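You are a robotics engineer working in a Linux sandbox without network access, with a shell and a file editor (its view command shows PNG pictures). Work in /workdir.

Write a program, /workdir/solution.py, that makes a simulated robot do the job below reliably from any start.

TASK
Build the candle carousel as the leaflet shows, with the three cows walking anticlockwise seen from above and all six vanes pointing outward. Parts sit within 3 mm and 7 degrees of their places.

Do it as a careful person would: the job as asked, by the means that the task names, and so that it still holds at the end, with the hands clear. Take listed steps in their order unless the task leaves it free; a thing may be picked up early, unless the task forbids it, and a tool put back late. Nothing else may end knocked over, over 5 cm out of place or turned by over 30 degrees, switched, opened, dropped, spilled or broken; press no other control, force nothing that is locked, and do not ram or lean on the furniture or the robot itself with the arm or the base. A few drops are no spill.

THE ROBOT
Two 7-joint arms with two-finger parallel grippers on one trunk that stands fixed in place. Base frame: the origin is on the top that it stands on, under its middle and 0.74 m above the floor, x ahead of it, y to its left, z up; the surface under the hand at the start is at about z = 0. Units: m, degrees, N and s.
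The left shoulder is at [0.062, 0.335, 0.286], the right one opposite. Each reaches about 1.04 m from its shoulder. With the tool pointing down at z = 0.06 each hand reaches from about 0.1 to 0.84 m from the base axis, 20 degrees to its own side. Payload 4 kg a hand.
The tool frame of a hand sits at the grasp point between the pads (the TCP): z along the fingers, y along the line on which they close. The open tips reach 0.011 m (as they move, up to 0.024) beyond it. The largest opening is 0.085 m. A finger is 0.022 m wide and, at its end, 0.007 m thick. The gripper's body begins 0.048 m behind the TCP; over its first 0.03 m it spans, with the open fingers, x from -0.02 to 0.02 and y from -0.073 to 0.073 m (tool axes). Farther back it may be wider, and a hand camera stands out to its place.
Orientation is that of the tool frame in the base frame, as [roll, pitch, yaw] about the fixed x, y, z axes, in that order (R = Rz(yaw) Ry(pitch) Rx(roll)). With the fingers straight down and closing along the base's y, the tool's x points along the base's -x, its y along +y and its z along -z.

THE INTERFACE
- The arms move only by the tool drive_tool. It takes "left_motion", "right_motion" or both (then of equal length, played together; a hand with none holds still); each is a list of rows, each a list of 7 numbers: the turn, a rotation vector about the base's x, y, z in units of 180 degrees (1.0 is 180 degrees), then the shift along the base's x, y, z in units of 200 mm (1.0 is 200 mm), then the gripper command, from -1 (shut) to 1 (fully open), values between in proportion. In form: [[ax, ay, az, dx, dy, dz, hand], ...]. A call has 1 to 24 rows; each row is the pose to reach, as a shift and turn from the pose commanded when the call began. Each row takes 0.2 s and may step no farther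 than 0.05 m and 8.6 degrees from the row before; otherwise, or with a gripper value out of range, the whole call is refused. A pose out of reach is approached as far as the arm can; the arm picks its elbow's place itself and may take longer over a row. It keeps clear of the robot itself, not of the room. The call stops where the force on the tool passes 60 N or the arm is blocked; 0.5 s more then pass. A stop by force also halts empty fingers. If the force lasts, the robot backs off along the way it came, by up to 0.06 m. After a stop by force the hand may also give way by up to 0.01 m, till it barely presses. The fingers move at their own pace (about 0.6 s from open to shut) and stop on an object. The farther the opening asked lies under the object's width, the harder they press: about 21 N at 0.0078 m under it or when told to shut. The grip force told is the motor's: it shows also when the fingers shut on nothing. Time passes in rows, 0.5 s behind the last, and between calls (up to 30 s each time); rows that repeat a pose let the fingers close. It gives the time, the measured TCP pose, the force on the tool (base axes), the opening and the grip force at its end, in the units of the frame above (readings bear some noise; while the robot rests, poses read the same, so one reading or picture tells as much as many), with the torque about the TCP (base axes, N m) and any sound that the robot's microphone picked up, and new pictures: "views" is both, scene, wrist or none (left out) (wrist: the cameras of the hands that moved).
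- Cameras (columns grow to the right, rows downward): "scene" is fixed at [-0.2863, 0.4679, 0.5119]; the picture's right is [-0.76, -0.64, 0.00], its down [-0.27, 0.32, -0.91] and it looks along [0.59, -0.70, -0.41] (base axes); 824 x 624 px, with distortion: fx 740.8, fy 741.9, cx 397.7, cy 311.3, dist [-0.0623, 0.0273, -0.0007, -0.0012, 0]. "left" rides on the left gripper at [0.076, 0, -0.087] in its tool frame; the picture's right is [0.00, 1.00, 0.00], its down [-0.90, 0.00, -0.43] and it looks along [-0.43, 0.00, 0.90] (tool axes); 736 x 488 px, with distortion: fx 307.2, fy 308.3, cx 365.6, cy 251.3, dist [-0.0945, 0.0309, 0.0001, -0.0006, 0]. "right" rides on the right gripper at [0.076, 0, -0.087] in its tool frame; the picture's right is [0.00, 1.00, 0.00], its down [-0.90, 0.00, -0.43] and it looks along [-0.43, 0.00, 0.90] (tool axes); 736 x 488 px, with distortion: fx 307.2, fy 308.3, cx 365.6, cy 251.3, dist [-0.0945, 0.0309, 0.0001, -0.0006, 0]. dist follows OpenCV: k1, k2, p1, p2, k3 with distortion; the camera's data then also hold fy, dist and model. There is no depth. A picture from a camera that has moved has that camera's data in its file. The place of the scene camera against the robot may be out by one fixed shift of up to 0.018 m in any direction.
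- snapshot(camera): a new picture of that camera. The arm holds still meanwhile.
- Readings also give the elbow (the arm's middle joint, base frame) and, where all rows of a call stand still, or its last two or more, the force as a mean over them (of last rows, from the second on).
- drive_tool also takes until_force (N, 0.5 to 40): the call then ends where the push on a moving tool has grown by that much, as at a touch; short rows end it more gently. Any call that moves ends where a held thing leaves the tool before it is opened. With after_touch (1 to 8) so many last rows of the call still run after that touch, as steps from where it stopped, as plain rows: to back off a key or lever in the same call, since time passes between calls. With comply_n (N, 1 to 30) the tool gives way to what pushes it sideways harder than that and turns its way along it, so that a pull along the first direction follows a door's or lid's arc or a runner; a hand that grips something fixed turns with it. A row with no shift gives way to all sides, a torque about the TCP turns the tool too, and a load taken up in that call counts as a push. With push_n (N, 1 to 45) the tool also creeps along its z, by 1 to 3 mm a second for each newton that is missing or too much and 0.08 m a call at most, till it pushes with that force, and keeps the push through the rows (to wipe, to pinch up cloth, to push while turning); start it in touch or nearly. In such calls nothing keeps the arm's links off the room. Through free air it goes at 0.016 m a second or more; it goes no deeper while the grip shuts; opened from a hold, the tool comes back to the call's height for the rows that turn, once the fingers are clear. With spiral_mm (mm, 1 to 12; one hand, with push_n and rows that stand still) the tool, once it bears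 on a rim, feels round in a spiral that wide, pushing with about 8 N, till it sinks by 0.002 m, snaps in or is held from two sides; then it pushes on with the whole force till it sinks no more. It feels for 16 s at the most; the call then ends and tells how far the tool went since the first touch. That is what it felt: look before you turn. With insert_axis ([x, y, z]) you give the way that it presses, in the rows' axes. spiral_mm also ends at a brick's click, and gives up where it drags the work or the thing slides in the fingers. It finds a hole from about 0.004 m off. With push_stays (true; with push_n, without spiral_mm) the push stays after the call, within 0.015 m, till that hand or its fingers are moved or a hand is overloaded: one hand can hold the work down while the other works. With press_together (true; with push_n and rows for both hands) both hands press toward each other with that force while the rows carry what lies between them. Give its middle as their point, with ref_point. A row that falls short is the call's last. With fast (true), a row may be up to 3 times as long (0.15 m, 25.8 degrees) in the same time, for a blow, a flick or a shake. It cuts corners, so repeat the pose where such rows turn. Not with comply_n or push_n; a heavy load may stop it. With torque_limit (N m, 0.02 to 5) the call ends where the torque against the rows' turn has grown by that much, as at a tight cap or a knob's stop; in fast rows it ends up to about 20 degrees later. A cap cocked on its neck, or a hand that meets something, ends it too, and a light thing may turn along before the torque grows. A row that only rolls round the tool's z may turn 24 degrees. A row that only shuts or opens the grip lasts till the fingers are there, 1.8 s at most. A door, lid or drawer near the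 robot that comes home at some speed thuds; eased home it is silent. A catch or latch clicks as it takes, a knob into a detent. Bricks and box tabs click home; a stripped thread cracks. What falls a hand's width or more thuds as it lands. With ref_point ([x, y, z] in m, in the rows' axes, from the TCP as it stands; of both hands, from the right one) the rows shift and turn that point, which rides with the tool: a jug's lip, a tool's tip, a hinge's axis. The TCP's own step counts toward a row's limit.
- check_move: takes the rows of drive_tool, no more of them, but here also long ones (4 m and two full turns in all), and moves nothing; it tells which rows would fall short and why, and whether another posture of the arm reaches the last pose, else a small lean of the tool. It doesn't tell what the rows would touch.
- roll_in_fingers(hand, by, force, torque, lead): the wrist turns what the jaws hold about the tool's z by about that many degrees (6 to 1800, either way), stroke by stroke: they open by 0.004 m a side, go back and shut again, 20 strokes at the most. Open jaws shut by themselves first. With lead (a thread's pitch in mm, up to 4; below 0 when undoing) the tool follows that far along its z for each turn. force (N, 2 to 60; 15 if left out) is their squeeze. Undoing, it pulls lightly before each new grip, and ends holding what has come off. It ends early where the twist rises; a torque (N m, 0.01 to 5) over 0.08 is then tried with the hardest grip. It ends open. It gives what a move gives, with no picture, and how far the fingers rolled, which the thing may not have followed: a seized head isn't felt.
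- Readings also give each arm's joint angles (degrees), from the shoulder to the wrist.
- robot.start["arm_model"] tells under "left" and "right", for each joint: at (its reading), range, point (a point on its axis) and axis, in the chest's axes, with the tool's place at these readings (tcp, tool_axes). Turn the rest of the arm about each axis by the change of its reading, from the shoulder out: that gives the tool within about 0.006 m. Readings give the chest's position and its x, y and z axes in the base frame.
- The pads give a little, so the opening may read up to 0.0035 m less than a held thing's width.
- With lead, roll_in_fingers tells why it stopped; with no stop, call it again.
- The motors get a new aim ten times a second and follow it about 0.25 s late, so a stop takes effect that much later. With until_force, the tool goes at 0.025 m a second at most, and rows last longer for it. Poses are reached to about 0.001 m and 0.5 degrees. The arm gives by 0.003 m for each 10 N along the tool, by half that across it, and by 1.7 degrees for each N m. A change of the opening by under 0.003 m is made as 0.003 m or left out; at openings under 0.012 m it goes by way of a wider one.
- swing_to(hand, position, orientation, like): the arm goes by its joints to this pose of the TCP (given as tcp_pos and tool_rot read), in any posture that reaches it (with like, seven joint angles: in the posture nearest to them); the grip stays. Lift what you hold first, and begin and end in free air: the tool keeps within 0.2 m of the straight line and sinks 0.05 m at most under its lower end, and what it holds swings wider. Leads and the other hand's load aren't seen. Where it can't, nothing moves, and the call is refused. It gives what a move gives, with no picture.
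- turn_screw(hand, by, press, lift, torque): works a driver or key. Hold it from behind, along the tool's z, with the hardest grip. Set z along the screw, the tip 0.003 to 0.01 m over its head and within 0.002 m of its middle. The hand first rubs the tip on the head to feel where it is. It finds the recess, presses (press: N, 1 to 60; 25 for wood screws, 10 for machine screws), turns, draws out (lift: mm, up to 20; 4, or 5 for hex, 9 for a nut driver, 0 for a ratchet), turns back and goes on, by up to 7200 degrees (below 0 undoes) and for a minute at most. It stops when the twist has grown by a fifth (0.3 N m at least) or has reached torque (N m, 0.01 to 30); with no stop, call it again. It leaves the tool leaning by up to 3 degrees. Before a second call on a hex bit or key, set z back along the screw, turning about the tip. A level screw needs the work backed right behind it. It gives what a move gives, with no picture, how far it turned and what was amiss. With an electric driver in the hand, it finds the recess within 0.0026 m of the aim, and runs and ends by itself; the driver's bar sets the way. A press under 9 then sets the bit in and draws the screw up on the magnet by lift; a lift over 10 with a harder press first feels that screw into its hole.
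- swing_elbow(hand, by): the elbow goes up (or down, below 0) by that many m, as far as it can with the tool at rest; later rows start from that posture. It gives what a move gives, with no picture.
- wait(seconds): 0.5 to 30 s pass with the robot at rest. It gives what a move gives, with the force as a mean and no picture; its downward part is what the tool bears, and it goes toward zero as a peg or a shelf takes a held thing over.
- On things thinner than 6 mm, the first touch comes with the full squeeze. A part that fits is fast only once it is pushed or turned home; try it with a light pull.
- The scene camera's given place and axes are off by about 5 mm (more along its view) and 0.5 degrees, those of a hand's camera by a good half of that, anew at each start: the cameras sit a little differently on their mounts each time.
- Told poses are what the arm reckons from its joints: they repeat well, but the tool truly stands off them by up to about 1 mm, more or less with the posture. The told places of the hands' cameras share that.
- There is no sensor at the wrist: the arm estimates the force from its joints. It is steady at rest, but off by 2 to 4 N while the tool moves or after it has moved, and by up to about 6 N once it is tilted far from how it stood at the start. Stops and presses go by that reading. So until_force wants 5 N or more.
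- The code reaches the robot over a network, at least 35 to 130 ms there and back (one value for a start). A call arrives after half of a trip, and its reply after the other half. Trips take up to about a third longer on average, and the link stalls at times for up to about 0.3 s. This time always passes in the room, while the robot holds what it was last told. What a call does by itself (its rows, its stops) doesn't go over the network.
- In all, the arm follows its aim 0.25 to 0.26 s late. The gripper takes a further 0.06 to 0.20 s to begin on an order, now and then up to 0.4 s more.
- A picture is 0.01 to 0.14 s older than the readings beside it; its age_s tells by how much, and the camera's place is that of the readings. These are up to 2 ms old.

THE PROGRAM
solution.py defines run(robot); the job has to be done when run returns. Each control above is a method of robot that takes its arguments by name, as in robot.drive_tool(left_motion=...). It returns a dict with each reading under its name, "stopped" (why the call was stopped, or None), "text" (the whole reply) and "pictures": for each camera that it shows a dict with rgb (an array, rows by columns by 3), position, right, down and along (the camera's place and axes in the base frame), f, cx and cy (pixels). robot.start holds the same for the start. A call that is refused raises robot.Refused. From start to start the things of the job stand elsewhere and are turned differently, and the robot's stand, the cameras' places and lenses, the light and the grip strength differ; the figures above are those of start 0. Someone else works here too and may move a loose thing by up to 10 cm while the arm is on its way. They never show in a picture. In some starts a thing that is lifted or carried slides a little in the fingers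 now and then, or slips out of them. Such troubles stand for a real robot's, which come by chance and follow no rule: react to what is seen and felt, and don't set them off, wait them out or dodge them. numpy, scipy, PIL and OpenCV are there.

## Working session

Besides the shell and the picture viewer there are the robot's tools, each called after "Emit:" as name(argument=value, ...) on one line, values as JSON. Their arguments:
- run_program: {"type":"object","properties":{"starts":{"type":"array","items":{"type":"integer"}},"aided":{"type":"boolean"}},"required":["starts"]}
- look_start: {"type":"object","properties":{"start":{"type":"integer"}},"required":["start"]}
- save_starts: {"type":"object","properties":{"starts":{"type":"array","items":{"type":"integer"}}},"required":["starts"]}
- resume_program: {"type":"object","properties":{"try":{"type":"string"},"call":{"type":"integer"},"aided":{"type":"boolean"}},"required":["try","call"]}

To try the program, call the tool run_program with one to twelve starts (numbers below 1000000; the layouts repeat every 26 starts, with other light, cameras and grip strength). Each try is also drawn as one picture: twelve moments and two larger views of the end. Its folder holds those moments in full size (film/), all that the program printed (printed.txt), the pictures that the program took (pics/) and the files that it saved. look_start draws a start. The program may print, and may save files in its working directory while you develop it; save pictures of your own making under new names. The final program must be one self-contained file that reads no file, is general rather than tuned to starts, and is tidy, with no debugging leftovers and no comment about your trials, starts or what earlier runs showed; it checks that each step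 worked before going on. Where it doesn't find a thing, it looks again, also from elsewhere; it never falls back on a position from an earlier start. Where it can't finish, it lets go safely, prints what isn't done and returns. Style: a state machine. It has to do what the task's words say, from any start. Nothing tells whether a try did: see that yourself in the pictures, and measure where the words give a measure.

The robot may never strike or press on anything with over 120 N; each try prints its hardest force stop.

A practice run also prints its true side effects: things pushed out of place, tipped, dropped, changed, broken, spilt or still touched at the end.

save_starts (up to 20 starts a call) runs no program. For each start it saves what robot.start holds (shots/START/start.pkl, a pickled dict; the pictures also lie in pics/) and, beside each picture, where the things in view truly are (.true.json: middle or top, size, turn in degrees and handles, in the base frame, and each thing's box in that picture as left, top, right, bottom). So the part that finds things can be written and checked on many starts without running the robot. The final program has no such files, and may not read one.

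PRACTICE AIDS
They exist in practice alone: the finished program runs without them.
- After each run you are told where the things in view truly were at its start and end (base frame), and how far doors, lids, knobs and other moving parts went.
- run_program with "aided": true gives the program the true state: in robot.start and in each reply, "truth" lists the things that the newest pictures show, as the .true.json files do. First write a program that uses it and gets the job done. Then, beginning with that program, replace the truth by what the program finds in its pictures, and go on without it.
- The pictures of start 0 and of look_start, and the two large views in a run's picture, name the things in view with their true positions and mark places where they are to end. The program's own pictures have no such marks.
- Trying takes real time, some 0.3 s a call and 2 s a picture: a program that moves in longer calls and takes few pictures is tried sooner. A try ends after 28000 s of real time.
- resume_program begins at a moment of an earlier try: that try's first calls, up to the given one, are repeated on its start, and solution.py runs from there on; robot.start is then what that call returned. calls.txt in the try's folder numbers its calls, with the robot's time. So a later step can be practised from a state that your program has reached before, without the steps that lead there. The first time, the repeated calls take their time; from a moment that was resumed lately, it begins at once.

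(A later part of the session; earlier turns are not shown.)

Emit:
run_program(starts=[109,113,125,127,122,117,108,105,114,129,119,111])

```text
start 109: the program ran to its end; ended at 1833 s after 1124 calls; force stops 0; side effects: none; picture: runs/020_start109/film.png
truly, at the start (base frame, m): carousel base middle [0.282, -0.08, 0.009], turned -90.0 degrees; carousel platter middle [0.117, 0.162, 0.077], turned -116.0 degrees; wooden cow middle [0.229, -0.302, 0.02], turned -143.0 degrees; wooden cow middle [0.473, -0.385, 0.02], turned -128.0 degrees; wooden cow middle [0.194, -0.121, 0.02], turned 118.0 degrees; carousel pillar middle [0.434, -0.251, 0.082], turned -88.0 degrees; carousel candle middle [0.297, -0.298, 0.045], turned -90.0 degrees; carousel pillar middle [0.436, -0.306, 0.082], turned -88.0 degrees; carousel candle middle [0.357, -0.298, 0.045], turned -90.0 degrees; carousel crossbar middle [0.337, 0.163, 0.006], turned -102.0 degrees; carousel hub middle [0.095, -0.025, 0.013], turned 174.0 degrees; carousel vane middle [0.462, 0.2, 0.01], turned -164.0 degrees; carousel vane middle [0.252, -0.034, 0.023], turned -77.0 degrees; carousel vane middle [0.444, 0.016, 0.029], turned 0.0 degrees; carousel vane middle [0.443, -0.047, 0.029], turned 0.0 degrees; carousel vane middle [0.421, -0.152, 0.029], turned 15.0 degrees
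truly, at the end (base frame, m): carousel base middle [0.282, -0.08, 0.009], turned -90.0 degrees; carousel platter middle [0.282, -0.08, 0.087], turned 30.0 degrees; wooden cow middle [0.251, -0.081, 0.044], turned -91.0 degrees; wooden cow middle [0.298, -0.106, 0.044], turned 30.0 degrees; wooden cow middle [0.296, -0.053, 0.044], turned 150.0 degrees; carousel pillar middle [0.282, -0.149, 0.076], turned -144.0 degrees; carousel candle middle [0.213, -0.08, 0.039], turned -89.0 degrees; carousel pillar middle [0.282, -0.011, 0.076], turned -17.0 degrees; carousel candle middle [0.351, -0.08, 0.039], turned -119.0 degrees; carousel crossbar middle [0.282, -0.08, 0.139], turned -90.0 degrees; carousel hub middle [0.282, -0.08, 0.167], turned -150.0 degrees; carousel vane middle [0.281, -0.133, 0.183], turned -90.0 degrees; carousel vane middle [0.236, -0.053, 0.183], turned 150.0 degrees; carousel vane middle [0.236, -0.106, 0.183], turned -150.0 degrees; carousel vane middle [0.328, -0.107, 0.183], turned -30.0 degrees; carousel vane middle [0.282, -0.027, 0.183], turned 90.0 degrees
Setback: the cow slipped in the left hand.
The carousel is built.
built 16 troubles 1 calls 1124 real 2618 MB 335

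start 113: the program ran to its end; ended at 1788 s after 1137 calls; force stops 0; side effects: none; picture: runs/020_start113/film.png
truly, at the start (base frame, m): carousel base middle [0.282, -0.08, 0.009], turned -90.0 degrees; carousel platter middle [0.31, 0.098, 0.083], turned -76.0 degrees; wooden cow middle [0.155, -0.071, 0.02], turned 55.0 degrees; wooden cow middle [0.097, -0.07, 0.02], turned -160.0 degrees; wooden cow middle [0.367, -0.347, 0.02], turned 5.0 degrees; carousel pillar middle [0.437, -0.255, 0.082], turned -84.0 degrees; carousel candle middle [0.301, -0.322, 0.045], turned -87.0 degrees; carousel pillar middle [0.443, -0.311, 0.082], turned -84.0 degrees; carousel candle middle [0.361, -0.319, 0.045], turned -87.0 degrees; carousel crossbar middle [0.322, 0.131, 0.006], turned -83.0 degrees; carousel hub middle [0.132, 0.019, 0.013], turned -147.0 degrees; carousel vane middle [0.172, 0.174, 0.009], turned -165.0 degrees; carousel vane middle [0.426, 0.256, 0.01], turned 48.0 degrees; carousel vane middle [0.419, 0.015, 0.029], turned 12.0 degrees; carousel vane middle [0.379, -0.112, 0.011], turned 78.0 degrees; carousel vane middle [0.185, -0.265, 0.01], turned 176.0 degrees
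truly, at the end (base frame, m): carousel base middle [0.281, -0.079, 0.009], turned -90.0 degrees; carousel platter middle [0.281, -0.079, 0.087], turned -90.0 degrees; wooden cow middle [0.296, -0.052, 0.044], turned 150.0 degrees; wooden cow middle [0.297, -0.105, 0.044], turned 30.0 degrees; wooden cow middle [0.25, -0.08, 0.044], turned -89.0 degrees; carousel pillar middle [0.281, -0.148, 0.076], turned -86.0 degrees; carousel candle middle [0.35, -0.079, 0.039], turned -117.0 degrees; carousel candle middle [0.212, -0.079, 0.039], turned 92.0 degrees; carousel crossbar middle [0.281, -0.079, 0.139], turned 90.0 degrees; carousel hub middle [0.281, -0.079, 0.167], turned 150.0 degrees; carousel vane middle [0.281, -0.132, 0.183], turned -90.0 degrees; carousel vane middle [0.327, -0.106, 0.183], turned -30.0 degrees; carousel vane middle [0.327, -0.053, 0.183], turned 30.0 degrees; carousel vane middle [0.282, -0.026, 0.183], turned 90.0 degrees; carousel vane middle [0.236, -0.052, 0.183], turned 150.0 degrees; carousel vane middle [0.235, -0.105, 0.183], turned -150.0 degrees
The carousel is built.
built 16 troubles 0 calls 1135 real 2613 MB 333

start 125: the program ran to its end; ended at 3048 s after 1708 calls; force stops 0; side effects: none; picture: runs/020_start125/film.png
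truly, at the start (base frame, m): carousel base middle [0.282, -0.08, 0.009], turned -90.0 degrees; carousel platter middle [0.184, 0.087, 0.093], turned -71.0 degrees; wooden cow middle [0.228, -0.255, 0.02], turned 22.0 degrees; wooden cow middle [0.256, -0.322, 0.02], turned 28.0 degrees; wooden cow middle [0.451, -0.371, 0.02], turned -171.0 degrees; carousel pillar middle [0.454, -0.265, 0.082], turned -95.0 degrees; carousel candle middle [0.307, -0.314, 0.045], turned -88.0 degrees; carousel pillar middle [0.45, -0.321, 0.082], turned -95.0 degrees; carousel candle middle [0.367, -0.311, 0.045], turned -88.0 degrees; carousel crossbar middle [0.321, 0.142, 0.006], turned -94.0 degrees; carousel hub middle [0.13, -0.06, 0.013], turned -176.0 degrees; carousel vane middle [0.383, 0.239, 0.007], turned 168.0 degrees; carousel vane middle [0.401, 0.174, 0.01], turned 11.0 degrees; carousel vane middle [0.362, -0.156, 0.009], turned -141.0 degrees; carousel vane middle [0.484, 0.232, 0.01], turned 86.0 degrees; carousel vane middle [0.184, -0.192, 0.01], turned -176.0 degrees
truly, at the end (base frame, m): carousel base middle [0.282, -0.08, 0.009], turned -90.0 degrees; carousel platter middle [0.282, -0.08, 0.087], turned -91.0 degrees; wooden cow middle [0.298, -0.106, 0.044], turned 30.0 degrees; wooden cow middle [0.297, -0.053, 0.044], turned 149.0 degrees; wooden cow middle [0.251, -0.08, 0.044], turned -90.0 degrees; carousel pillar middle [0.282, -0.011, 0.076], turned 145.0 degrees; carousel candle middle [0.213, -0.08, 0.039], turned -117.0 degrees; carousel pillar middle [0.282, -0.149, 0.076], turned 14.0 degrees; carousel candle middle [0.351, -0.08, 0.039], turned 2.0 degrees; carousel crossbar middle [0.282, -0.08, 0.139], turned -90.0 degrees; carousel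 hub middle [0.282, -0.08, 0.167], turned -149.0 degrees; carousel vane middle [0.283, -0.133, 0.183], turned -89.0 degrees; carousel vane middle [0.329, -0.106, 0.183], turned -29.0 degrees; carousel vane middle [0.328, -0.053, 0.183], turned 31.0 degrees; carousel vane middle [0.282, -0.027, 0.183], turned 91.0 degrees; carousel vane middle [0.237, -0.107, 0.183], turned -149.0 degrees
Setback: the cow has shifted in the fingers.
Setback: the left hand met something.
Setback: the left hand met something.
Setback: the left hand met something.
Setback: no pillar was found.
Setback: no pillar was found.
Setback: no pillar was found.
Setback: the right hand met something.
Setback: the right hand was stopped as it left.
The carousel is built.
built 16 troubles 9 calls 1705 real 3593 MB 331

start 127: the program ran to its end; ended at 2504 s after 1458 calls; force stops 0; side effects: none; picture: runs/020_start127/film.png
truly, at the start (base frame, m): carousel base middle [0.282, -0.18, 0.009], turned -90.0 degrees; carousel platter middle [0.183, 0.087, 0.091], turned -7.0 degrees; wooden cow middle [0.281, -0.437, 0.02], turned -17.0 degrees; wooden cow middle [0.519, -0.445, 0.02], turned 121.0 degrees; wooden cow middle [0.165, -0.089, 0.02], turned 178.0 degrees; carousel pillar middle [0.449, -0.33, 0.082], turned -95.0 degrees; carousel candle middle [0.297, -0.398, 0.045], turned -90.0 degrees; carousel pillar middle [0.444, -0.386, 0.082], turned -95.0 degrees; carousel candle middle [0.357, -0.398, 0.045], turned -90.0 degrees; carousel crossbar middle [0.328, 0.015, 0.006], turned 97.0 degrees; carousel hub middle [0.041, -0.155, 0.013], turned -107.0 degrees; carousel vane middle [0.428, -0.016, 0.029], turned 173.0 degrees; carousel vane middle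 [0.437, -0.076, 0.029], turned 179.0 degrees; carousel vane middle [0.206, -0.227, 0.014], turned 2.0 degrees; carousel vane middle [0.32, -0.112, 0.023], turned 179.0 degrees; carousel vane middle [0.445, -0.493, 0.01], turned -124.0 degrees
truly, at the end (base frame, m): carousel base middle [0.282, -0.18, 0.009], turned -90.0 degrees; carousel platter middle [0.282, -0.18, 0.087], turned -31.0 degrees; wooden cow middle [0.267, -0.207, 0.044], turned -31.0 degrees; wooden cow middle [0.266, -0.154, 0.044], turned -151.0 degrees; wooden cow middle [0.313, -0.179, 0.044], turned 89.0 degrees; carousel pillar middle [0.282, -0.111, 0.076], turned -62.0 degrees; carousel candle middle [0.213, -0.18, 0.039], turned 30.0 degrees; carousel pillar middle [0.282, -0.249, 0.076], turned 26.0 degrees; carousel candle middle [0.351, -0.18, 0.039], turned -119.0 degrees; carousel crossbar middle [0.283, -0.18, 0.139], turned -90.0 degrees; carousel hub middle [0.282, -0.18, 0.167], turned -29.0 degrees; carousel vane middle [0.282, -0.127, 0.183], turned 91.0 degrees; carousel vane middle [0.236, -0.154, 0.183], turned 150.0 degrees; carousel vane middle [0.283, -0.233, 0.183], turned -89.0 degrees; carousel vane middle [0.328, -0.206, 0.183], turned -29.0 degrees; carousel vane middle [0.328, -0.153, 0.183], turned 31.0 degrees
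Setback: a platter was not found.
Setback: the pillar does not sit in its place.
Setback: the right hand shut to 10 mm instead of 15.
The carousel is built.
built 16 troubles 3 calls 1455 real 3152 MB 308

start 122: the program ran to its end; ended at 2662 s after 1443 calls; force stops 0; side effects: none; picture: runs/020_start122/film.png
truly, at the start (base frame, m): carousel base middle [0.282, -0.08, 0.009], turned -90.0 degrees; carousel platter middle [0.165, 0.116, 0.076], turned -54.0 degrees; wooden cow middle [0.156, -0.035, 0.02], turned -10.0 degrees; wooden cow middle [0.236, -0.191, 0.02], turned 115.0 degrees; wooden cow middle [0.488, -0.374, 0.02], turned 31.0 degrees; carousel pillar middle [0.446, -0.261, 0.082], turned -91.0 degrees; carousel candle middle [0.297, -0.298, 0.045], turned -90.0 degrees; carousel pillar middle [0.445, -0.317, 0.082], turned -91.0 degrees; carousel candle middle [0.357, -0.298, 0.045], turned -90.0 degrees; carousel crossbar middle [0.435, 0.237, 0.006], turned 147.0 degrees; carousel hub middle [0.163, 0.019, 0.013], turned -90.0 degrees; carousel vane middle [0.436, 0.19, 0.011], turned 0.0 degrees; carousel vane middle [0.357, 0.137, 0.01], turned -71.0 degrees; carousel vane middle [0.476, 0.048, 0.011], turned -112.0 degrees; carousel vane middle [0.267, 0.007, 0.022], turned -85.0 degrees; carousel vane middle [0.178, -0.1, 0.01], turned 85.0 degrees
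truly, at the end (base frame, m): carousel base middle [0.282, -0.08, 0.009], turned -90.0 degrees; carousel platter middle [0.282, -0.08, 0.087], turned -31.0 degrees; wooden cow middle [0.267, -0.107, 0.044], turned -31.0 degrees; wooden cow middle [0.313, -0.079, 0.044], turned 89.0 degrees; wooden cow middle [0.266, -0.054, 0.044], turned -150.0 degrees; carousel pillar middle [0.282, -0.149, 0.076], turned -30.0 degrees; carousel candle middle [0.213, -0.08, 0.039], turned -92.0 degrees; carousel pillar middle [0.282, -0.011, 0.076], turned 47.0 degrees; carousel candle middle [0.351, -0.08, 0.039], turned 0.0 degrees; carousel crossbar middle [0.283, -0.08, 0.139], turned -90.0 degrees; carousel hub middle [0.283, -0.08, 0.167], turned -89.0 degrees; carousel vane middle [0.328, -0.053, 0.183], turned 31.0 degrees; carousel vane middle [0.329, -0.106, 0.183], turned -29.0 degrees
Setback: the cow slipped in the right hand.
Setback: the right hand met something.
Setback: the left hand shut to 0 mm instead of 12.
Setback: the vane is not where it was expected.
Setback: the vane is not where it was expected.
The carousel is built.
built 16 troubles 5 calls 1441 real 3167 MB 336

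start 117: the program ran to its end; ended at 1801 s after 1143 calls; force stops 0; side effects: none; picture: runs/020_start117/film.png
truly, at the start (base frame, m): carousel base middle [0.282, -0.13, 0.009], turned -90.0 degrees; carousel platter middle [0.102, 0.085, 0.076], turned 44.0 degrees; wooden cow middle [0.167, -0.252, 0.02], turned 84.0 degrees; wooden cow middle [0.231, -0.233, 0.02], turned -30.0 degrees; wooden cow middle [0.358, -0.445, 0.02], turned 83.0 degrees; carousel pillar middle [0.452, -0.305, 0.082], turned -87.0 degrees; carousel candle middle [0.272, -0.367, 0.045], turned -88.0 degrees; carousel pillar middle [0.455, -0.361, 0.082], turned -87.0 degrees; carousel candle middle [0.332, -0.365, 0.045], turned -88.0 degrees; carousel crossbar middle [0.401, 0.2, 0.006], turned 48.0 degrees; carousel hub middle [0.159, -0.049, 0.013], turned -84.0 degrees; carousel vane middle [0.328, -0.087, 0.023], turned -93.0 degrees; carousel vane middle [0.433, 0.164, 0.007], turned -171.0 degrees; carousel vane middle [0.414, -0.172, 0.029], turned -32.0 degrees; carousel vane middle [0.444, -0.097, 0.029], turned 0.0 degrees; carousel vane middle [0.332, 0.029, 0.01], turned -135.0 degrees
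truly, at the end (base frame, m): carousel base middle [0.282, -0.13, 0.009], turned -90.0 degrees; carousel platter middle [0.282, -0.13, 0.087], turned 91.0 degrees; wooden cow middle [0.313, -0.128, 0.044], turned 92.0 degrees; wooden cow middle [0.268, -0.157, 0.044], turned -29.0 degrees; wooden cow middle [0.265, -0.104, 0.044], turned -148.0 degrees; carousel pillar middle [0.282, -0.061, 0.076], turned -148.0 degrees; carousel candle middle [0.213, -0.13, 0.039], turned 1.0 degrees; carousel pillar middle [0.282, -0.199, 0.076], turned -27.0 degrees; carousel candle middle [0.351, -0.13, 0.039], turned 61.0 degrees; carousel crossbar middle [0.283, -0.13, 0.139], turned 90.0 degrees; carousel hub middle [0.282, -0.13, 0.167], turned -92.0 degrees; carousel vane middle [0.281, -0.183, 0.183], turned -92.0 degrees; carousel vane middle [0.329, -0.105, 0.183], turned 28.0 degrees; carousel vane middle [0.284, -0.077, 0.183], turned 88.0 degrees; carousel vane middle [0.327, -0.158, 0.183], turned -32.0 degrees; carousel vane middle [0.237, -0.102, 0.183], turned 148.0 degrees
The carousel is built.
built 16 troubles 0 calls 1140 real 2584 MB 326

start 108: the program ran to its end; ended at 2520 s after 1404 calls; force stops 0; side effects: none; picture: runs/020_start108/film.png
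truly, at the start (base frame, m): carousel base middle [0.232, -0.13, 0.009], turned -90.0 degrees; carousel platter middle [0.171, 0.128, 0.083], turned 139.0 degrees; wooden cow middle [0.13, -0.234, 0.007], turned -51.0 degrees; wooden cow middle [0.152, -0.278, 0.02], turned -28.0 degrees; wooden cow middle [0.307, -0.236, 0.007], turned 78.0 degrees; carousel pillar middle [0.39, -0.344, 0.082], turned -100.0 degrees; carousel pillar middle [0.38, -0.4, 0.082], turned -100.0 degrees; carousel candle middle [0.297, -0.369, 0.045], turned -91.0 degrees; carousel crossbar middle [0.303, 0.14, 0.006], turned -107.0 degrees; carousel hub middle [0.08, -0.143, 0.013], turned -141.0 degrees; carousel vane middle [0.413, 0.151, 0.01], turned 164.0 degrees; carousel vane middle [0.304, 0.139, 0.017], turned -1.0 degrees; carousel vane middle [0.33, 0.097, 0.023], turned -17.0 degrees; carousel vane middle [0.393, -0.097, 0.029], turned 0.0 degrees; carousel vane middle [0.302, -0.034, 0.01], turned -12.0 degrees; carousel vane middle [0.212, -0.444, 0.007], turned -24.0 degrees
truly, at the end (base frame, m): carousel base middle [0.232, -0.13, 0.009], turned -90.0 degrees; carousel platter middle [0.232, -0.13, 0.087], turned 89.0 degrees; wooden cow middle [0.217, -0.157, 0.044], turned -31.0 degrees; wooden cow middle [0.263, -0.13, 0.044], turned 89.0 degrees; wooden cow middle [0.217, -0.104, 0.044], turned -151.0 degrees; carousel pillar middle [0.232, -0.061, 0.076], turned -129.0 degrees; carousel candle middle [0.301, -0.13, 0.039], turned 176.0 degrees; carousel pillar middle [0.232, -0.199, 0.076], turned 80.0 degrees; carousel candle middle [0.163, -0.13, 0.039], turned 27.0 degrees; carousel crossbar middle [0.232, -0.13, 0.139], turned -90.0 degrees; carousel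 hub middle [0.233, -0.13, 0.167], turned -88.0 degrees; carousel vane middle [0.235, -0.183, 0.183], turned -88.0 degrees; carousel vane middle [0.23, -0.077, 0.183], turned 92.0 degrees; carousel vane middle [0.277, -0.102, 0.183], turned 32.0 degrees; carousel vane middle [0.186, -0.105, 0.183], turned 152.0 degrees; carousel vane middle [0.279, -0.155, 0.183], turned -28.0 degrees
Setback: the left hand met something.
Setback: the vane slipped in the right hand.
Setback: the left arm did not get where it was sent.
The carousel is built.
built 16 troubles 3 calls 1402 real 3062 MB 331

start 105: the program ran to its end; ended at 2695 s after 1436 calls; force stops 0; side effects: none; picture: runs/020_start105/film.png
truly, at the start (base frame, m): carousel base middle [0.282, -0.08, 0.009], turned -90.0 degrees; carousel platter middle [0.32, 0.11, 0.077], turned -58.0 degrees; wooden cow middle [0.338, -0.182, 0.016], turned 161.0 degrees; wooden cow middle [0.211, -0.211, 0.02], turned -163.0 degrees; wooden cow middle [0.36, -0.401, 0.02], turned 25.0 degrees; carousel pillar middle [0.436, -0.27, 0.082], turned -85.0 degrees; carousel candle middle [0.297, -0.298, 0.045], turned -90.0 degrees; carousel pillar middle [0.442, -0.326, 0.082], turned -85.0 degrees; carousel candle middle [0.357, -0.298, 0.045], turned -90.0 degrees; carousel crossbar middle [0.439, 0.231, 0.006], turned 32.0 degrees; carousel hub middle [0.146, 0.043, 0.013], turned -74.0 degrees; carousel vane middle [0.476, 0.22, 0.017], turned -43.0 degrees; carousel vane middle [0.377, -0.036, 0.007], turned 88.0 degrees; carousel vane middle [0.16, 0.182, 0.01], turned 87.0 degrees; carousel vane middle [0.443, -0.047, 0.029], turned 0.0 degrees; carousel vane middle [0.443, -0.11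, 0.029], turned 0.0 degrees
truly, at the end (base frame, m): carousel base middle [0.282, -0.08, 0.009], turned -90.0 degrees; carousel platter middle [0.282, -0.08, 0.087], turned -89.0 degrees; wooden cow middle [0.296, -0.053, 0.044], turned 151.0 degrees; wooden cow middle [0.251, -0.082, 0.044], turned -89.0 degrees; wooden cow middle [0.299, -0.106, 0.044], turned 32.0 degrees; carousel pillar middle [0.282, -0.011, 0.076], turned -24.0 degrees; carousel candle middle [0.213, -0.08, 0.039], turned -90.0 degrees; carousel pillar middle [0.282, -0.149, 0.076], turned 37.0 degrees; carousel candle middle [0.351, -0.08, 0.039], turned -90.0 degrees; carousel crossbar middle [0.282, -0.08, 0.139], turned 90.0 degrees; carousel hub middle [0.282, -0.08, 0.167], turned -31.0 degrees; carousel vane middle [0.328, -0.055, 0.183], turned 29.0 degrees; carousel vane middle [0.281, -0.133, 0.183], turned -91.0 degrees; carousel vane middle [0.237, -0.053, 0.183], turned 149.0 degrees; carousel vane middle [0.327, -0.108, 0.183], turned -31.0 degrees; carousel vane middle [0.236, -0.106, 0.183], turned -151.0 degrees
Setback: the cow slipped in the left hand.
Setback: a cow was not found.
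Setback: no cow can be reached.
Setback: no cow can be reached.
Setback: no cow can be reached.
Setback: the cow is not where it was expected.
The carousel is built.
built 16 troubles 6 calls 1435 real 3148 MB 335

start 114: the program ran to its end; ended at 1813 s after 1187 calls; force stops 0; side effects: none; picture: runs/020_start114/film.png
truly, at the start (base frame, m): carousel base middle [0.258, -0.196, 0.009], turned -88.0 degrees; carousel platter middle [0.297, -0.027, 0.088], turned 29.0 degrees; wooden cow middle [0.157, -0.249, 0.02], turned 175.0 degrees; wooden cow middle [0.449, -0.498, 0.02], turned -120.0 degrees; wooden cow middle [0.513, -0.452, 0.02], turned -147.0 degrees; carousel pillar middle [0.444, -0.363, 0.082], turned -84.0 degrees; carousel candle middle [0.297, -0.398, 0.045], turned -90.0 degrees; carousel pillar middle [0.45, -0.419, 0.082], turned -84.0 degrees; carousel candle middle [0.357, -0.398, 0.045], turned -90.0 degrees; carousel crossbar middle [0.335, 0.026, 0.006], turned -96.0 degrees; carousel hub middle [0.086, -0.075, 0.013], turned 27.0 degrees; carousel vane middle [0.478, 0.107, 0.01], turned 159.0 degrees; carousel vane middle [0.221, 0.109, 0.017], turned 139.0 degrees; carousel vane middle [0.413, -0.049, 0.029], turned -37.0 degrees; carousel vane middle [0.443, -0.147, 0.029], turned 0.0 degrees; carousel vane middle [0.334, -0.206, 0.023], turned 121.0 degrees
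truly, at the end (base frame, m): carousel base middle [0.258, -0.196, 0.009], turned -88.0 degrees; carousel platter middle [0.258, -0.196, 0.087], turned -28.0 degrees; wooden cow middle [0.241, -0.17, 0.044], turned -149.0 degrees; wooden cow middle [0.244, -0.224, 0.044], turned -29.0 degrees; wooden cow middle [0.289, -0.194, 0.044], turned 92.0 degrees; carousel pillar middle [0.26, -0.265, 0.076], turned -113.0 degrees; carousel candle middle [0.189, -0.198, 0.039], turned -87.0 degrees; carousel pillar middle [0.256, -0.127, 0.076], turned 38.0 degrees; carousel candle middle [0.327, -0.194, 0.039], turned -30.0 degrees; carousel crossbar middle [0.258, -0.196, 0.139], turned -88.0 degrees; carousel hub middle [0.258, -0.196, 0.167], turned 153.0 degrees; carousel vane middle [0.214, -0.225, 0.183], turned -148.0 degrees; carousel vane middle [0.211, -0.172, 0.183], turned 153.0 degrees; carousel vane middle [0.26, -0.249, 0.183], turned -87.0 degrees; carousel vane middle [0.303, -0.168, 0.183], turned 32.0 degrees; carousel vane middle [0.305, -0.22, 0.183], turned -27.0 degrees
Setback: the crossbar slipped in the right hand.
The carousel is built.
built 16 troubles 1 calls 1186 real 2548 MB 308

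start 129: the program ran to its end; ended at 1949 s after 1174 calls; force stops 0; side effects: none; picture: runs/020_start129/film.png
truly, at the start (base frame, m): carousel base middle [0.282, -0.08, 0.009], turned -90.0 degrees; carousel platter middle [0.082, 0.184, 0.076], turned 41.0 degrees; wooden cow middle [0.146, -0.195, 0.02], turned -122.0 degrees; wooden cow middle [0.204, -0.198, 0.02], turned -34.0 degrees; wooden cow middle [0.178, -0.333, 0.019], turned 44.0 degrees; carousel pillar middle [0.449, -0.278, 0.082], turned -103.0 degrees; carousel candle middle [0.282, -0.342, 0.045], turned -98.0 degrees; carousel pillar middle [0.437, -0.333, 0.082], turned -103.0 degrees; carousel candle middle [0.342, -0.35, 0.045], turned -98.0 degrees; carousel crossbar middle [0.332, 0.121, 0.006], turned -100.0 degrees; carousel hub middle [0.107, -0.032, 0.013], turned 25.0 degrees; carousel vane middle [0.417, 0.215, 0.01], turned -133.0 degrees; carousel vane middle [0.347, -0.042, 0.023], turned 160.0 degrees; carousel vane middle [0.367, 0.09, 0.007], turned 67.0 degrees; carousel vane middle [0.229, 0.024, 0.01], turned -29.0 degrees; carousel vane middle [0.208, -0.179, 0.009], turned -13.0 degrees
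truly, at the end (base frame, m): carousel base middle [0.282, -0.08, 0.009], turned -90.0 degrees; carousel platter middle [0.282, -0.08, 0.087], turned -150.0 degrees; wooden cow middle [0.268, -0.107, 0.044], turned -30.0 degrees; wooden cow middle [0.265, -0.054, 0.044], turned -149.0 degrees; wooden cow middle [0.313, -0.079, 0.044], turned 91.0 degrees; carousel pillar middle [0.282, -0.011, 0.076], turned -73.0 degrees; carousel candle middle [0.213, -0.08, 0.039], turned -67.0 degrees; carousel pillar middle [0.282, -0.149, 0.076], turned 46.0 degrees; carousel candle middle [0.351, -0.08, 0.039], turned 61.0 degrees; carousel crossbar middle [0.282, -0.08, 0.139], turned -90.0 degrees; carousel hub middle [0.282, -0.08, 0.167], turned -29.0 degrees; carousel vane middle [0.28, -0.027, 0.183], turned 91.0 degrees; carousel vane middle [0.283, -0.133, 0.183], turned -89.0 degrees; carousel vane middle [0.235, -0.054, 0.183], turned 151.0 degrees; carousel vane middle [0.237, -0.107, 0.183], turned -149.0 degrees; carousel vane middle [0.329, -0.105, 0.183], turned -29.0 degrees
Setback: the hub is not where it was expected.
The carousel is built.
built 16 troubles 1 calls 1174 real 2623 MB 333

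start 119: the program ran to its end; ended at 2108 s after 1246 calls; force stops 0; side effects: none; picture: runs/020_start119/film.png
truly, at the start (base frame, m): carousel base middle [0.282, -0.08, 0.009], turned -90.0 degrees; carousel platter middle [0.128, 0.198, 0.077], turned -143.0 degrees; wooden cow middle [0.259, 0.033, 0.02], turned 176.0 degrees; wooden cow middle [0.482, -0.366, 0.02], turned 134.0 degrees; wooden cow middle [0.345, 0.073, 0.02], turned 12.0 degrees; carousel pillar middle [0.453, -0.236, 0.082], turned -99.0 degrees; carousel candle middle [0.262, -0.323, 0.045], turned -113.0 degrees; carousel pillar middle [0.444, -0.291, 0.082], turned -99.0 degrees; carousel candle middle [0.317, -0.347, 0.045], turned -113.0 degrees; carousel crossbar middle [0.341, 0.166, 0.006], turned 106.0 degrees; carousel hub middle [0.139, -0.013, 0.013], turned -173.0 degrees; carousel vane middle [0.376, 0.182, 0.007], turned 86.0 degrees; carousel vane middle [0.444, 0.079, 0.029], turned 0.0 degrees; carousel vane middle [0.444, 0.016, 0.029], turned 0.0 degrees; carousel vane middle [0.483, 0.241, 0.007], turned 49.0 degrees; carousel vane middle [0.163, -0.127, 0.01], turned -68.0 degrees
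truly, at the end (base frame, m): carousel base middle [0.285, -0.118, 0.009], turned -91.0 degrees; carousel platter middle [0.285, -0.118, 0.087], turned 29.0 degrees; wooden cow middle [0.299, -0.091, 0.044], turned 149.0 degrees; wooden cow middle [0.3, -0.145, 0.044], turned 29.0 degrees; wooden cow middle [0.254, -0.119, 0.044], turned -91.0 degrees; carousel pillar middle [0.284, -0.187, 0.076], turned 111.0 degrees; carousel candle middle [0.215, -0.118, 0.039], turned -114.0 degrees; carousel pillar middle [0.285, -0.049, 0.076], turned -130.0 degrees; carousel candle middle [0.354, -0.119, 0.039], turned -25.0 degrees; carousel crossbar middle [0.285, -0.118, 0.139], turned 90.0 degrees; carousel hub middle [0.284, -0.118, 0.167], turned -149.0 degrees; carousel vane middle [0.285, -0.171, 0.183], turned -89.0 degrees; carousel vane middle [0.239, -0.145, 0.183], turned -149.0 degrees; carousel vane middle [0.238, -0.092, 0.183], turned 151.0 degrees; carousel vane middle [0.331, -0.144, 0.183], turned -29.0 degrees
Setback: the platter cannot be made out.
Setback: the platter cannot be made out.
Setback: the platter cannot be made out.
Setback: the right hand shut to 0 mm instead of 10.
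The carousel is built.
built 16 troubles 4 calls 1246 real 2769 MB 320

start 111: the program ran to its end; ended at 1879 s after 1107 calls; force stops 0; side effects: none; picture: runs/020_start111/film.png
truly, at the start (base frame, m): carousel base middle [0.276, -0.065, 0.009], turned -96.0 degrees; carousel platter middle [0.161, 0.167, 0.076], turned -144.0 degrees; wooden cow middle [0.162, -0.052, 0.007], turned -68.0 degrees; wooden cow middle [0.327, -0.159, 0.007], turned 18.0 degrees; wooden cow middle [0.216, -0.337, 0.02], turned -32.0 degrees; carousel pillar middle [0.436, -0.284, 0.082], turned -95.0 degrees; carousel candle middle [0.297, -0.298, 0.045], turned -90.0 degrees; carousel pillar middle [0.431, -0.34, 0.082], turned -95.0 degrees; carousel candle middle [0.357, -0.298, 0.045], turned -90.0 degrees; carousel crossbar middle [0.324, 0.186, 0.006], turned 86.0 degrees; carousel hub middle [0.109, 0.071, 0.013], turned 36.0 degrees; carousel vane middle [0.352, 0.251, 0.016], turned 16.0 degrees; carousel vane middle [0.48, 0.226, 0.01], turned 19.0 degrees; carousel vane middle [0.489, 0.075, 0.011], turned -91.0 degrees; carousel vane middle [0.453, -0.026, 0.029], turned 115.0 degrees; carousel vane middle [0.217, -0.204, 0.01], turned 98.0 degrees
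truly, at the end (base frame, m): carousel base middle [0.276, -0.065, 0.009], turned -96.0 degrees; carousel platter middle [0.276, -0.065, 0.087], turned -157.0 degrees; wooden cow middle [0.259, -0.09, 0.044], turned -37.0 degrees; wooden cow middle [0.263, -0.036, 0.044], turned -156.0 degrees; wooden cow middle [0.307, -0.067, 0.044], turned 83.0 degrees; carousel pillar middle [0.283, 0.004, 0.076], turned 106.0 degrees; carousel candle middle [0.345, -0.072, 0.039], turned -157.0 degrees; carousel pillar middle [0.269, -0.134, 0.076], turned -11.0 degrees; carousel candle middle [0.208, -0.058, 0.039], turned -126.0 degrees; carousel crossbar middle [0.277, -0.065, 0.139], turned 84.0 degrees; carousel hub middle [0.276, -0.065, 0.167], turned 23.0 degrees; carousel vane middle [0.325, -0.044, 0.183], turned 23.0 degrees; carousel vane middle [0.283, -0.012, 0.183], turned 83.0 degrees; carousel vane middle [0.319, -0.096, 0.183], turned -37.0 degrees; carousel vane middle [0.234, -0.033, 0.183], turned 143.0 degrees; carousel vane middle [0.27, -0.117, 0.183], turned -97.0 degrees
The carousel is built.
built 16 troubles 0 calls 1103 real 2566 MB 337
```

```bash
cd /workdir && export OPENBLAS_NUM_THREADS=1 && cat dev/ends.py && timeout 300 python3 dev/ends.py 020; ls runs/020_start122 | grep -v "pkl" ; ls runs/020_start122/film
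```

```text
# montage: the finished carousel in the last wrist picture that sees it best, per start
import sys;exec(open('/workdir/dev/lib.py').read())
tiles=[]
for d in sorted(glob.glob(f'/workdir/runs/{sys.argv[1]}_start*'),key=lambda d:int(d.split('start')[1])):
    fs=sorted(glob.glob(d+'/pics/*.png'),key=lambda f:int(os.path.basename(f).split('_')[0]))[-15:]
    best=None
    for f in fs:
        p=load_pic(f);im=p['rgb'].astype(int);red=((im[...,0]>1.9*im[...,1])&(im[...,0]>90)).astype('u1')
        c=np.array([.28,-.11,.18]);uv,z=proj(p,c[None]);
        n,lab,st,cen=cv2.connectedComponentsWithStats(cv2.dilate(red,np.ones((9,9),'u1')))
        for k in range(1,n):
            u,v=cen[k];q=onplane(p,(u,v),.18)
            if norm((q-c)[:2])<.1:
                s=-norm(np.array([u-368,(v-200)*1.5]))+st[k,4]/20
                if best is None or s>best[0]: best=(s,p,int(u),int(v),norm(q-np.array(p['position'])))
    _,p,u,v,dist=best;h=int(307*.125/dist);im=cv2.copyMakeBorder(p['rgb'],h,h,h,h,0)[v:v+2*h,u:u+2*h]
    im=cv2.resize((255*(im/255)**.75).astype('u1'),(330,330),interpolation=cv2.INTER_CUBIC);cv2.putText(im,d.split('start')[1],(5,22),0,.7,(0,255,255),2);tiles.append(im)
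tiles+=[tiles[0]*0]*(-len(tiles)%4)
cv2.imwrite('/workdir/tmp/ends.png',np.vstack([np.hstack(tiles[i:i+4]) for i in range(0,len(tiles),4)])[:,:,::-1])
calls.txt
film
film.png
log.txt
pics
printed.txt
solution.py
00_0s.png
01_53s.png
02_117s.png
03_251s.png
04_396s.png
05_618s.png
06_907s.png
07_1120s.png
08_1385s.png
09_1794s.png
10_2231s.png
11_2662s.png
```

```bash
cd /workdir && for s in 125 119; do echo "== $s"; grep -v step runs/020_start$s/log.txt | grep -B5 -A1 "TROUBLE" | grep -v "CHOOSE\|^--" | cut -c1-200; done
```

```text
== 125
[205 359s 628r]   sight cow (-2.0 -0.3 0.5 / -0.2 1.0 -1.1) s0.73/c0.69 s0.57/c0.25
[209 366s 633r] EXAMINE 
[210 366s 634r]   measure 1 cow (-3.9 -2.2 -0.6 / -3.8 3.3 0.3) s0.74/c0.41
[210 366s 635r] CARRY seat 3 cost 1.88 w42 o56 z[ 0.04 -0.66 -0.75] x[-0.05 -0.75  0.66] tip[ 4.7  -3.19 25.6 ]
[220 391s 661r]   measure 2 cow (1.7 -3.5 -0.6 / -5.3 -1.6 -0.1) s0.64/c0.36 parent (-0.2 1.0 -1.1 / -0.3 -0.1 0.3) s0.86 | off (2.5 -4.7 108.5 / -5.2 -1.5 -0.5)
[220 391s 661r] TROUBLE the cow has shifted in the fingers
[220 391s 661r] RECOVER 
[414 691s 1039r] PICK left pillar at [160.14  75.62  32.46] up[0.07 1.   0.02] cost 2.77 w14 o28 z[-0.   -0.71 -0.71] x[-0.   -0.71  0.71] tip[-0.   -5.66 51.84]
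[420 706s 1047r]   sight pillar (-3.0 -0.9 -1.1 / -0.7 1.1 -0.5) s0.72/c0.92
[422 710s 1049r]   STOPPED drive_tool stopped in row 11 (left hand): the force on the tool changed by as much as was asked; the commanded pose now lies on the row's line, as far along as the tool got 
[423 711s 1050r]   STOPPED drive_tool stopped in row 2 (left hand): the force on the tool changed by as much as was asked; the commanded pose now lies on the row's line, as far along as the tool got  
[423 711s 1050r] TROUBLE the left hand met something
[423 711s 1050r] RECOVER 
[478 842s 1162r] PICK left pillar at [159.89  74.59  32.57] up[0.06 1.   0.03] cost 3.17 w14 o28 z[-0.35 -0.61 -0.71] x[-0.35 -0.61  0.71] tip[-2.83 -4.9  51.84]
[483 864s 1173r]   sight pillar (0.0 -0.8 -0.7 / -0.2 -0.4 -1.2) s0.67/c0.82
[485 868s 1175r]   STOPPED drive_tool stopped in row 9 (left hand): the force on the tool changed by as much as was asked; the commanded pose now lies on the row's line, as far along as the tool got  
[486 870s 1176r]   STOPPED drive_tool stopped in row 3 (left hand): the force on the tool changed by as much as was asked; the commanded pose now lies on the row's line, as far along as the tool got  
[486 870s 1176r] TROUBLE the left hand met something
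[486 870s 1176r] RECOVER 
[595 1070s 1359r] PICK left pillar at [160.33  75.6   32.47] up[0.06 1.   0.04] cost 3.28 w18 o32 z[-0.09 -0.33 -0.94] x[ 0.24  0.91 -0.34] tip[-0.89 -3.3  95.6 ]
[601 1090s 1370r]   sight pillar (0.1 -1.8 -1.5 / 0.6 -0.4 2.8) s0.70/c0.94
[603 1094s 1372r]   STOPPED drive_tool stopped in row 11 (left hand): the force on the tool changed by as much as was asked; the commanded pose now lies on the row's line, as far along as the tool got
[604 1095s 1373r]   STOPPED drive_tool stopped in row 2 (left hand): the force on the tool changed by as much as was asked; the commanded pose now lies on the row's line, as far along as the tool got 
[604 1095s 1373r] TROUBLE the left hand met something
[604 1095s 1373r] RECOVER 
[605 1097s 1374r] SURVEY 
[656 1208s 1477r] TROUBLE no pillar was found
[656 1208s 1477r] RECOVER 
[656 1208s 1477r] SURVEY 
[708 1345s 1608r] TROUBLE no pillar was found
[708 1345s 1608r] RECOVER 
[708 1345s 1608r] SURVEY 
[708 1345s 1613r]   REFUSED swing_to {'hand': 'left', 'position': [0.2745214198937538, 0.36626360060293905, 0.5320573839941756], 'like': [-10.0, -18.0, 0.0, 80.0, 0.0, 105.00000000000001, -48.3], 'ori
[765 1487s 1752r] TROUBLE no pillar was found
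[765 1487s 1752r] RECOVER 
[1230 2220s 2709r] PASS_ON cost 3.97 w10 o24 z[-0.26  0.   -0.97] x[ 0.97  0.   -0.26] tip[6.12 0.   5.77]
[1232 2229s 2718r]   REFUSED swing_to {'hand': 'left', 'position': [0.5551537897347946, 0.3447748741482517, 0.20140075265038426], 'like': [-7.3810601132868525, 15.332248634798693, -3.219747533464993, 
[1239 2241s 2731r]   measure 2 vane (41.5 -38.1 -20.3 / 0.2 -30.3 57.3) s0.89/c0.90 s0.43/c-0.59 s0.89/c0.90
[1240 2246s 2735r]   STOPPED drive_tool stopped in row 14 (right hand): the arm was blocked (upper arm on something outside); the commanded pose is now the measured one  
[1241 2247s 2736r]   STOPPED drive_tool stopped in row 3 (right hand): the arm was blocked (upper arm on something outside); the commanded pose is now the measured one  
[1241 2247s 2736r] TROUBLE the right hand met something
[1241 2247s 2736r] RECOVER 
[1242 2248s 2737r]   STOPPED drive_tool stopped in row 3 (right hand): the arm was blocked (upper arm on something outside); the commanded pose is now the measured one  
[1242 2248s 2737r] TROUBLE the right hand was stopped as it left
[1242 2248s 2737r] RECOVER 
== 119
[77 198s 405r]   sight platter (0.5 -1.7 0.3 / -0.3 -0.2 0.0) s0.92/c0.86
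[81 204s 410r] EXAMINE 
[82 204s 411r]   measure 1 platter (0.0 0.1 0.3 / 0.1 0.1 -0.1) s0.93/c0.76
[82 204s 412r] CARRY seat 0 cost 0.91 w8 o22 z[-0.32  0.55 -0.77] x[ 0.39 -0.67 -0.64] tip[-3.8   6.88 95.44]
[90 228s 435r]   measure 2 platter (0.0 0.0 0.0 / 0.0 0.0 0.0) s0.93/c0.76 parent (0.0 0.0 0.0 / 0.0 0.0 0.0) s0.88 | off (-0.2 0.1 31.9 / 0.1 -0.1 -0.0) s0.90/c0.80+0.21 s0.89/c0.81+0.22
[90 228s 435r] TROUBLE the platter cannot be made out
[90 228s 435r] RECOVER 
[91 230s 436r] EXAMINE 
[92 230s 438r]   measure 1 platter (-0.6 1.2 -0.2 / 0.0 -0.1 -0.1) s0.92/c0.79
[92 230s 438r] CARRY seat 0 cost 0.80 w8 o22 z[-0.32  0.55 -0.77] x[ 0.39 -0.66 -0.64] tip[-3.39  6.13 95.52]
[99 246s 458r]   measure 2 platter (0.0 0.0 0.0 / 0.0 0.0 0.0) s0.92/c0.79 parent (0.0 0.0 0.0 / 0.0 0.0 0.0) s0.88 | off (1.2 0.1 31.7 / 0.1 -0.1 -0.2) s0.89/c0.76+0.22 s0.89/c0.77+0.21
[99 246s 458r] TROUBLE the platter cannot be made out
[99 246s 458r] RECOVER 
[100 248s 459r] EXAMINE 
[101 248s 461r]   measure 1 platter (-0.0 0.0 -0.0 / 0.0 -0.0 -0.0) s0.89/c0.75
[101 248s 461r] CARRY seat 0 cost 0.80 w8 o22 z[-0.32  0.55 -0.77] x[ 0.39 -0.66 -0.64] tip[-3.36  6.24 95.53]
[108 262s 480r]   measure 2 platter (0.0 0.0 0.0 / 0.0 0.0 0.0) s0.89/c0.75 parent (0.0 0.0 0.0 / 0.0 0.0 0.0) s0.88 | off (1.2 0.1 31.7 / 0.0 -0.1 -0.2) s0.90/c0.80+0.21 s0.90/c0.80+0.21
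[108 262s 480r] TROUBLE the platter cannot be made out
[108 262s 480r] RECOVER 
[841 1327s 1792r] RELEASE 
[845 1330s 1800r]   measure 2 vane (1.9 0.1 -0.2 / 0.1 5.0 -0.0) s0.83/c0.67 parent (-0.3 0.1 -0.4 / 1.7 1.2 -0.1) s0.88 | off (0.3 0.0 0.6 / 0.2 3.1 0.2)
[845 1330s 1858r] PICK right vane at [376.8  182.13   7.63] up[-0.23 -0.32  0.92] cost 8.81 w10 o24 z[ 0.26  0.   -0.97] x[0.97 0.   0.26] tip[7.03 0.   3.35]
[851 1363s 1876r]   sight vane (-0.7 1.4 -0.5 / -5.9 0.8 0.3) s0.67/c0.96 s0.61/c0.90 s0.61/c0.90 s0.70/c0.98
[854 1369s 1879r] TROUBLE the right hand shut to 0 mm instead of 10
[854 1369s 1879r] RECOVER 
```

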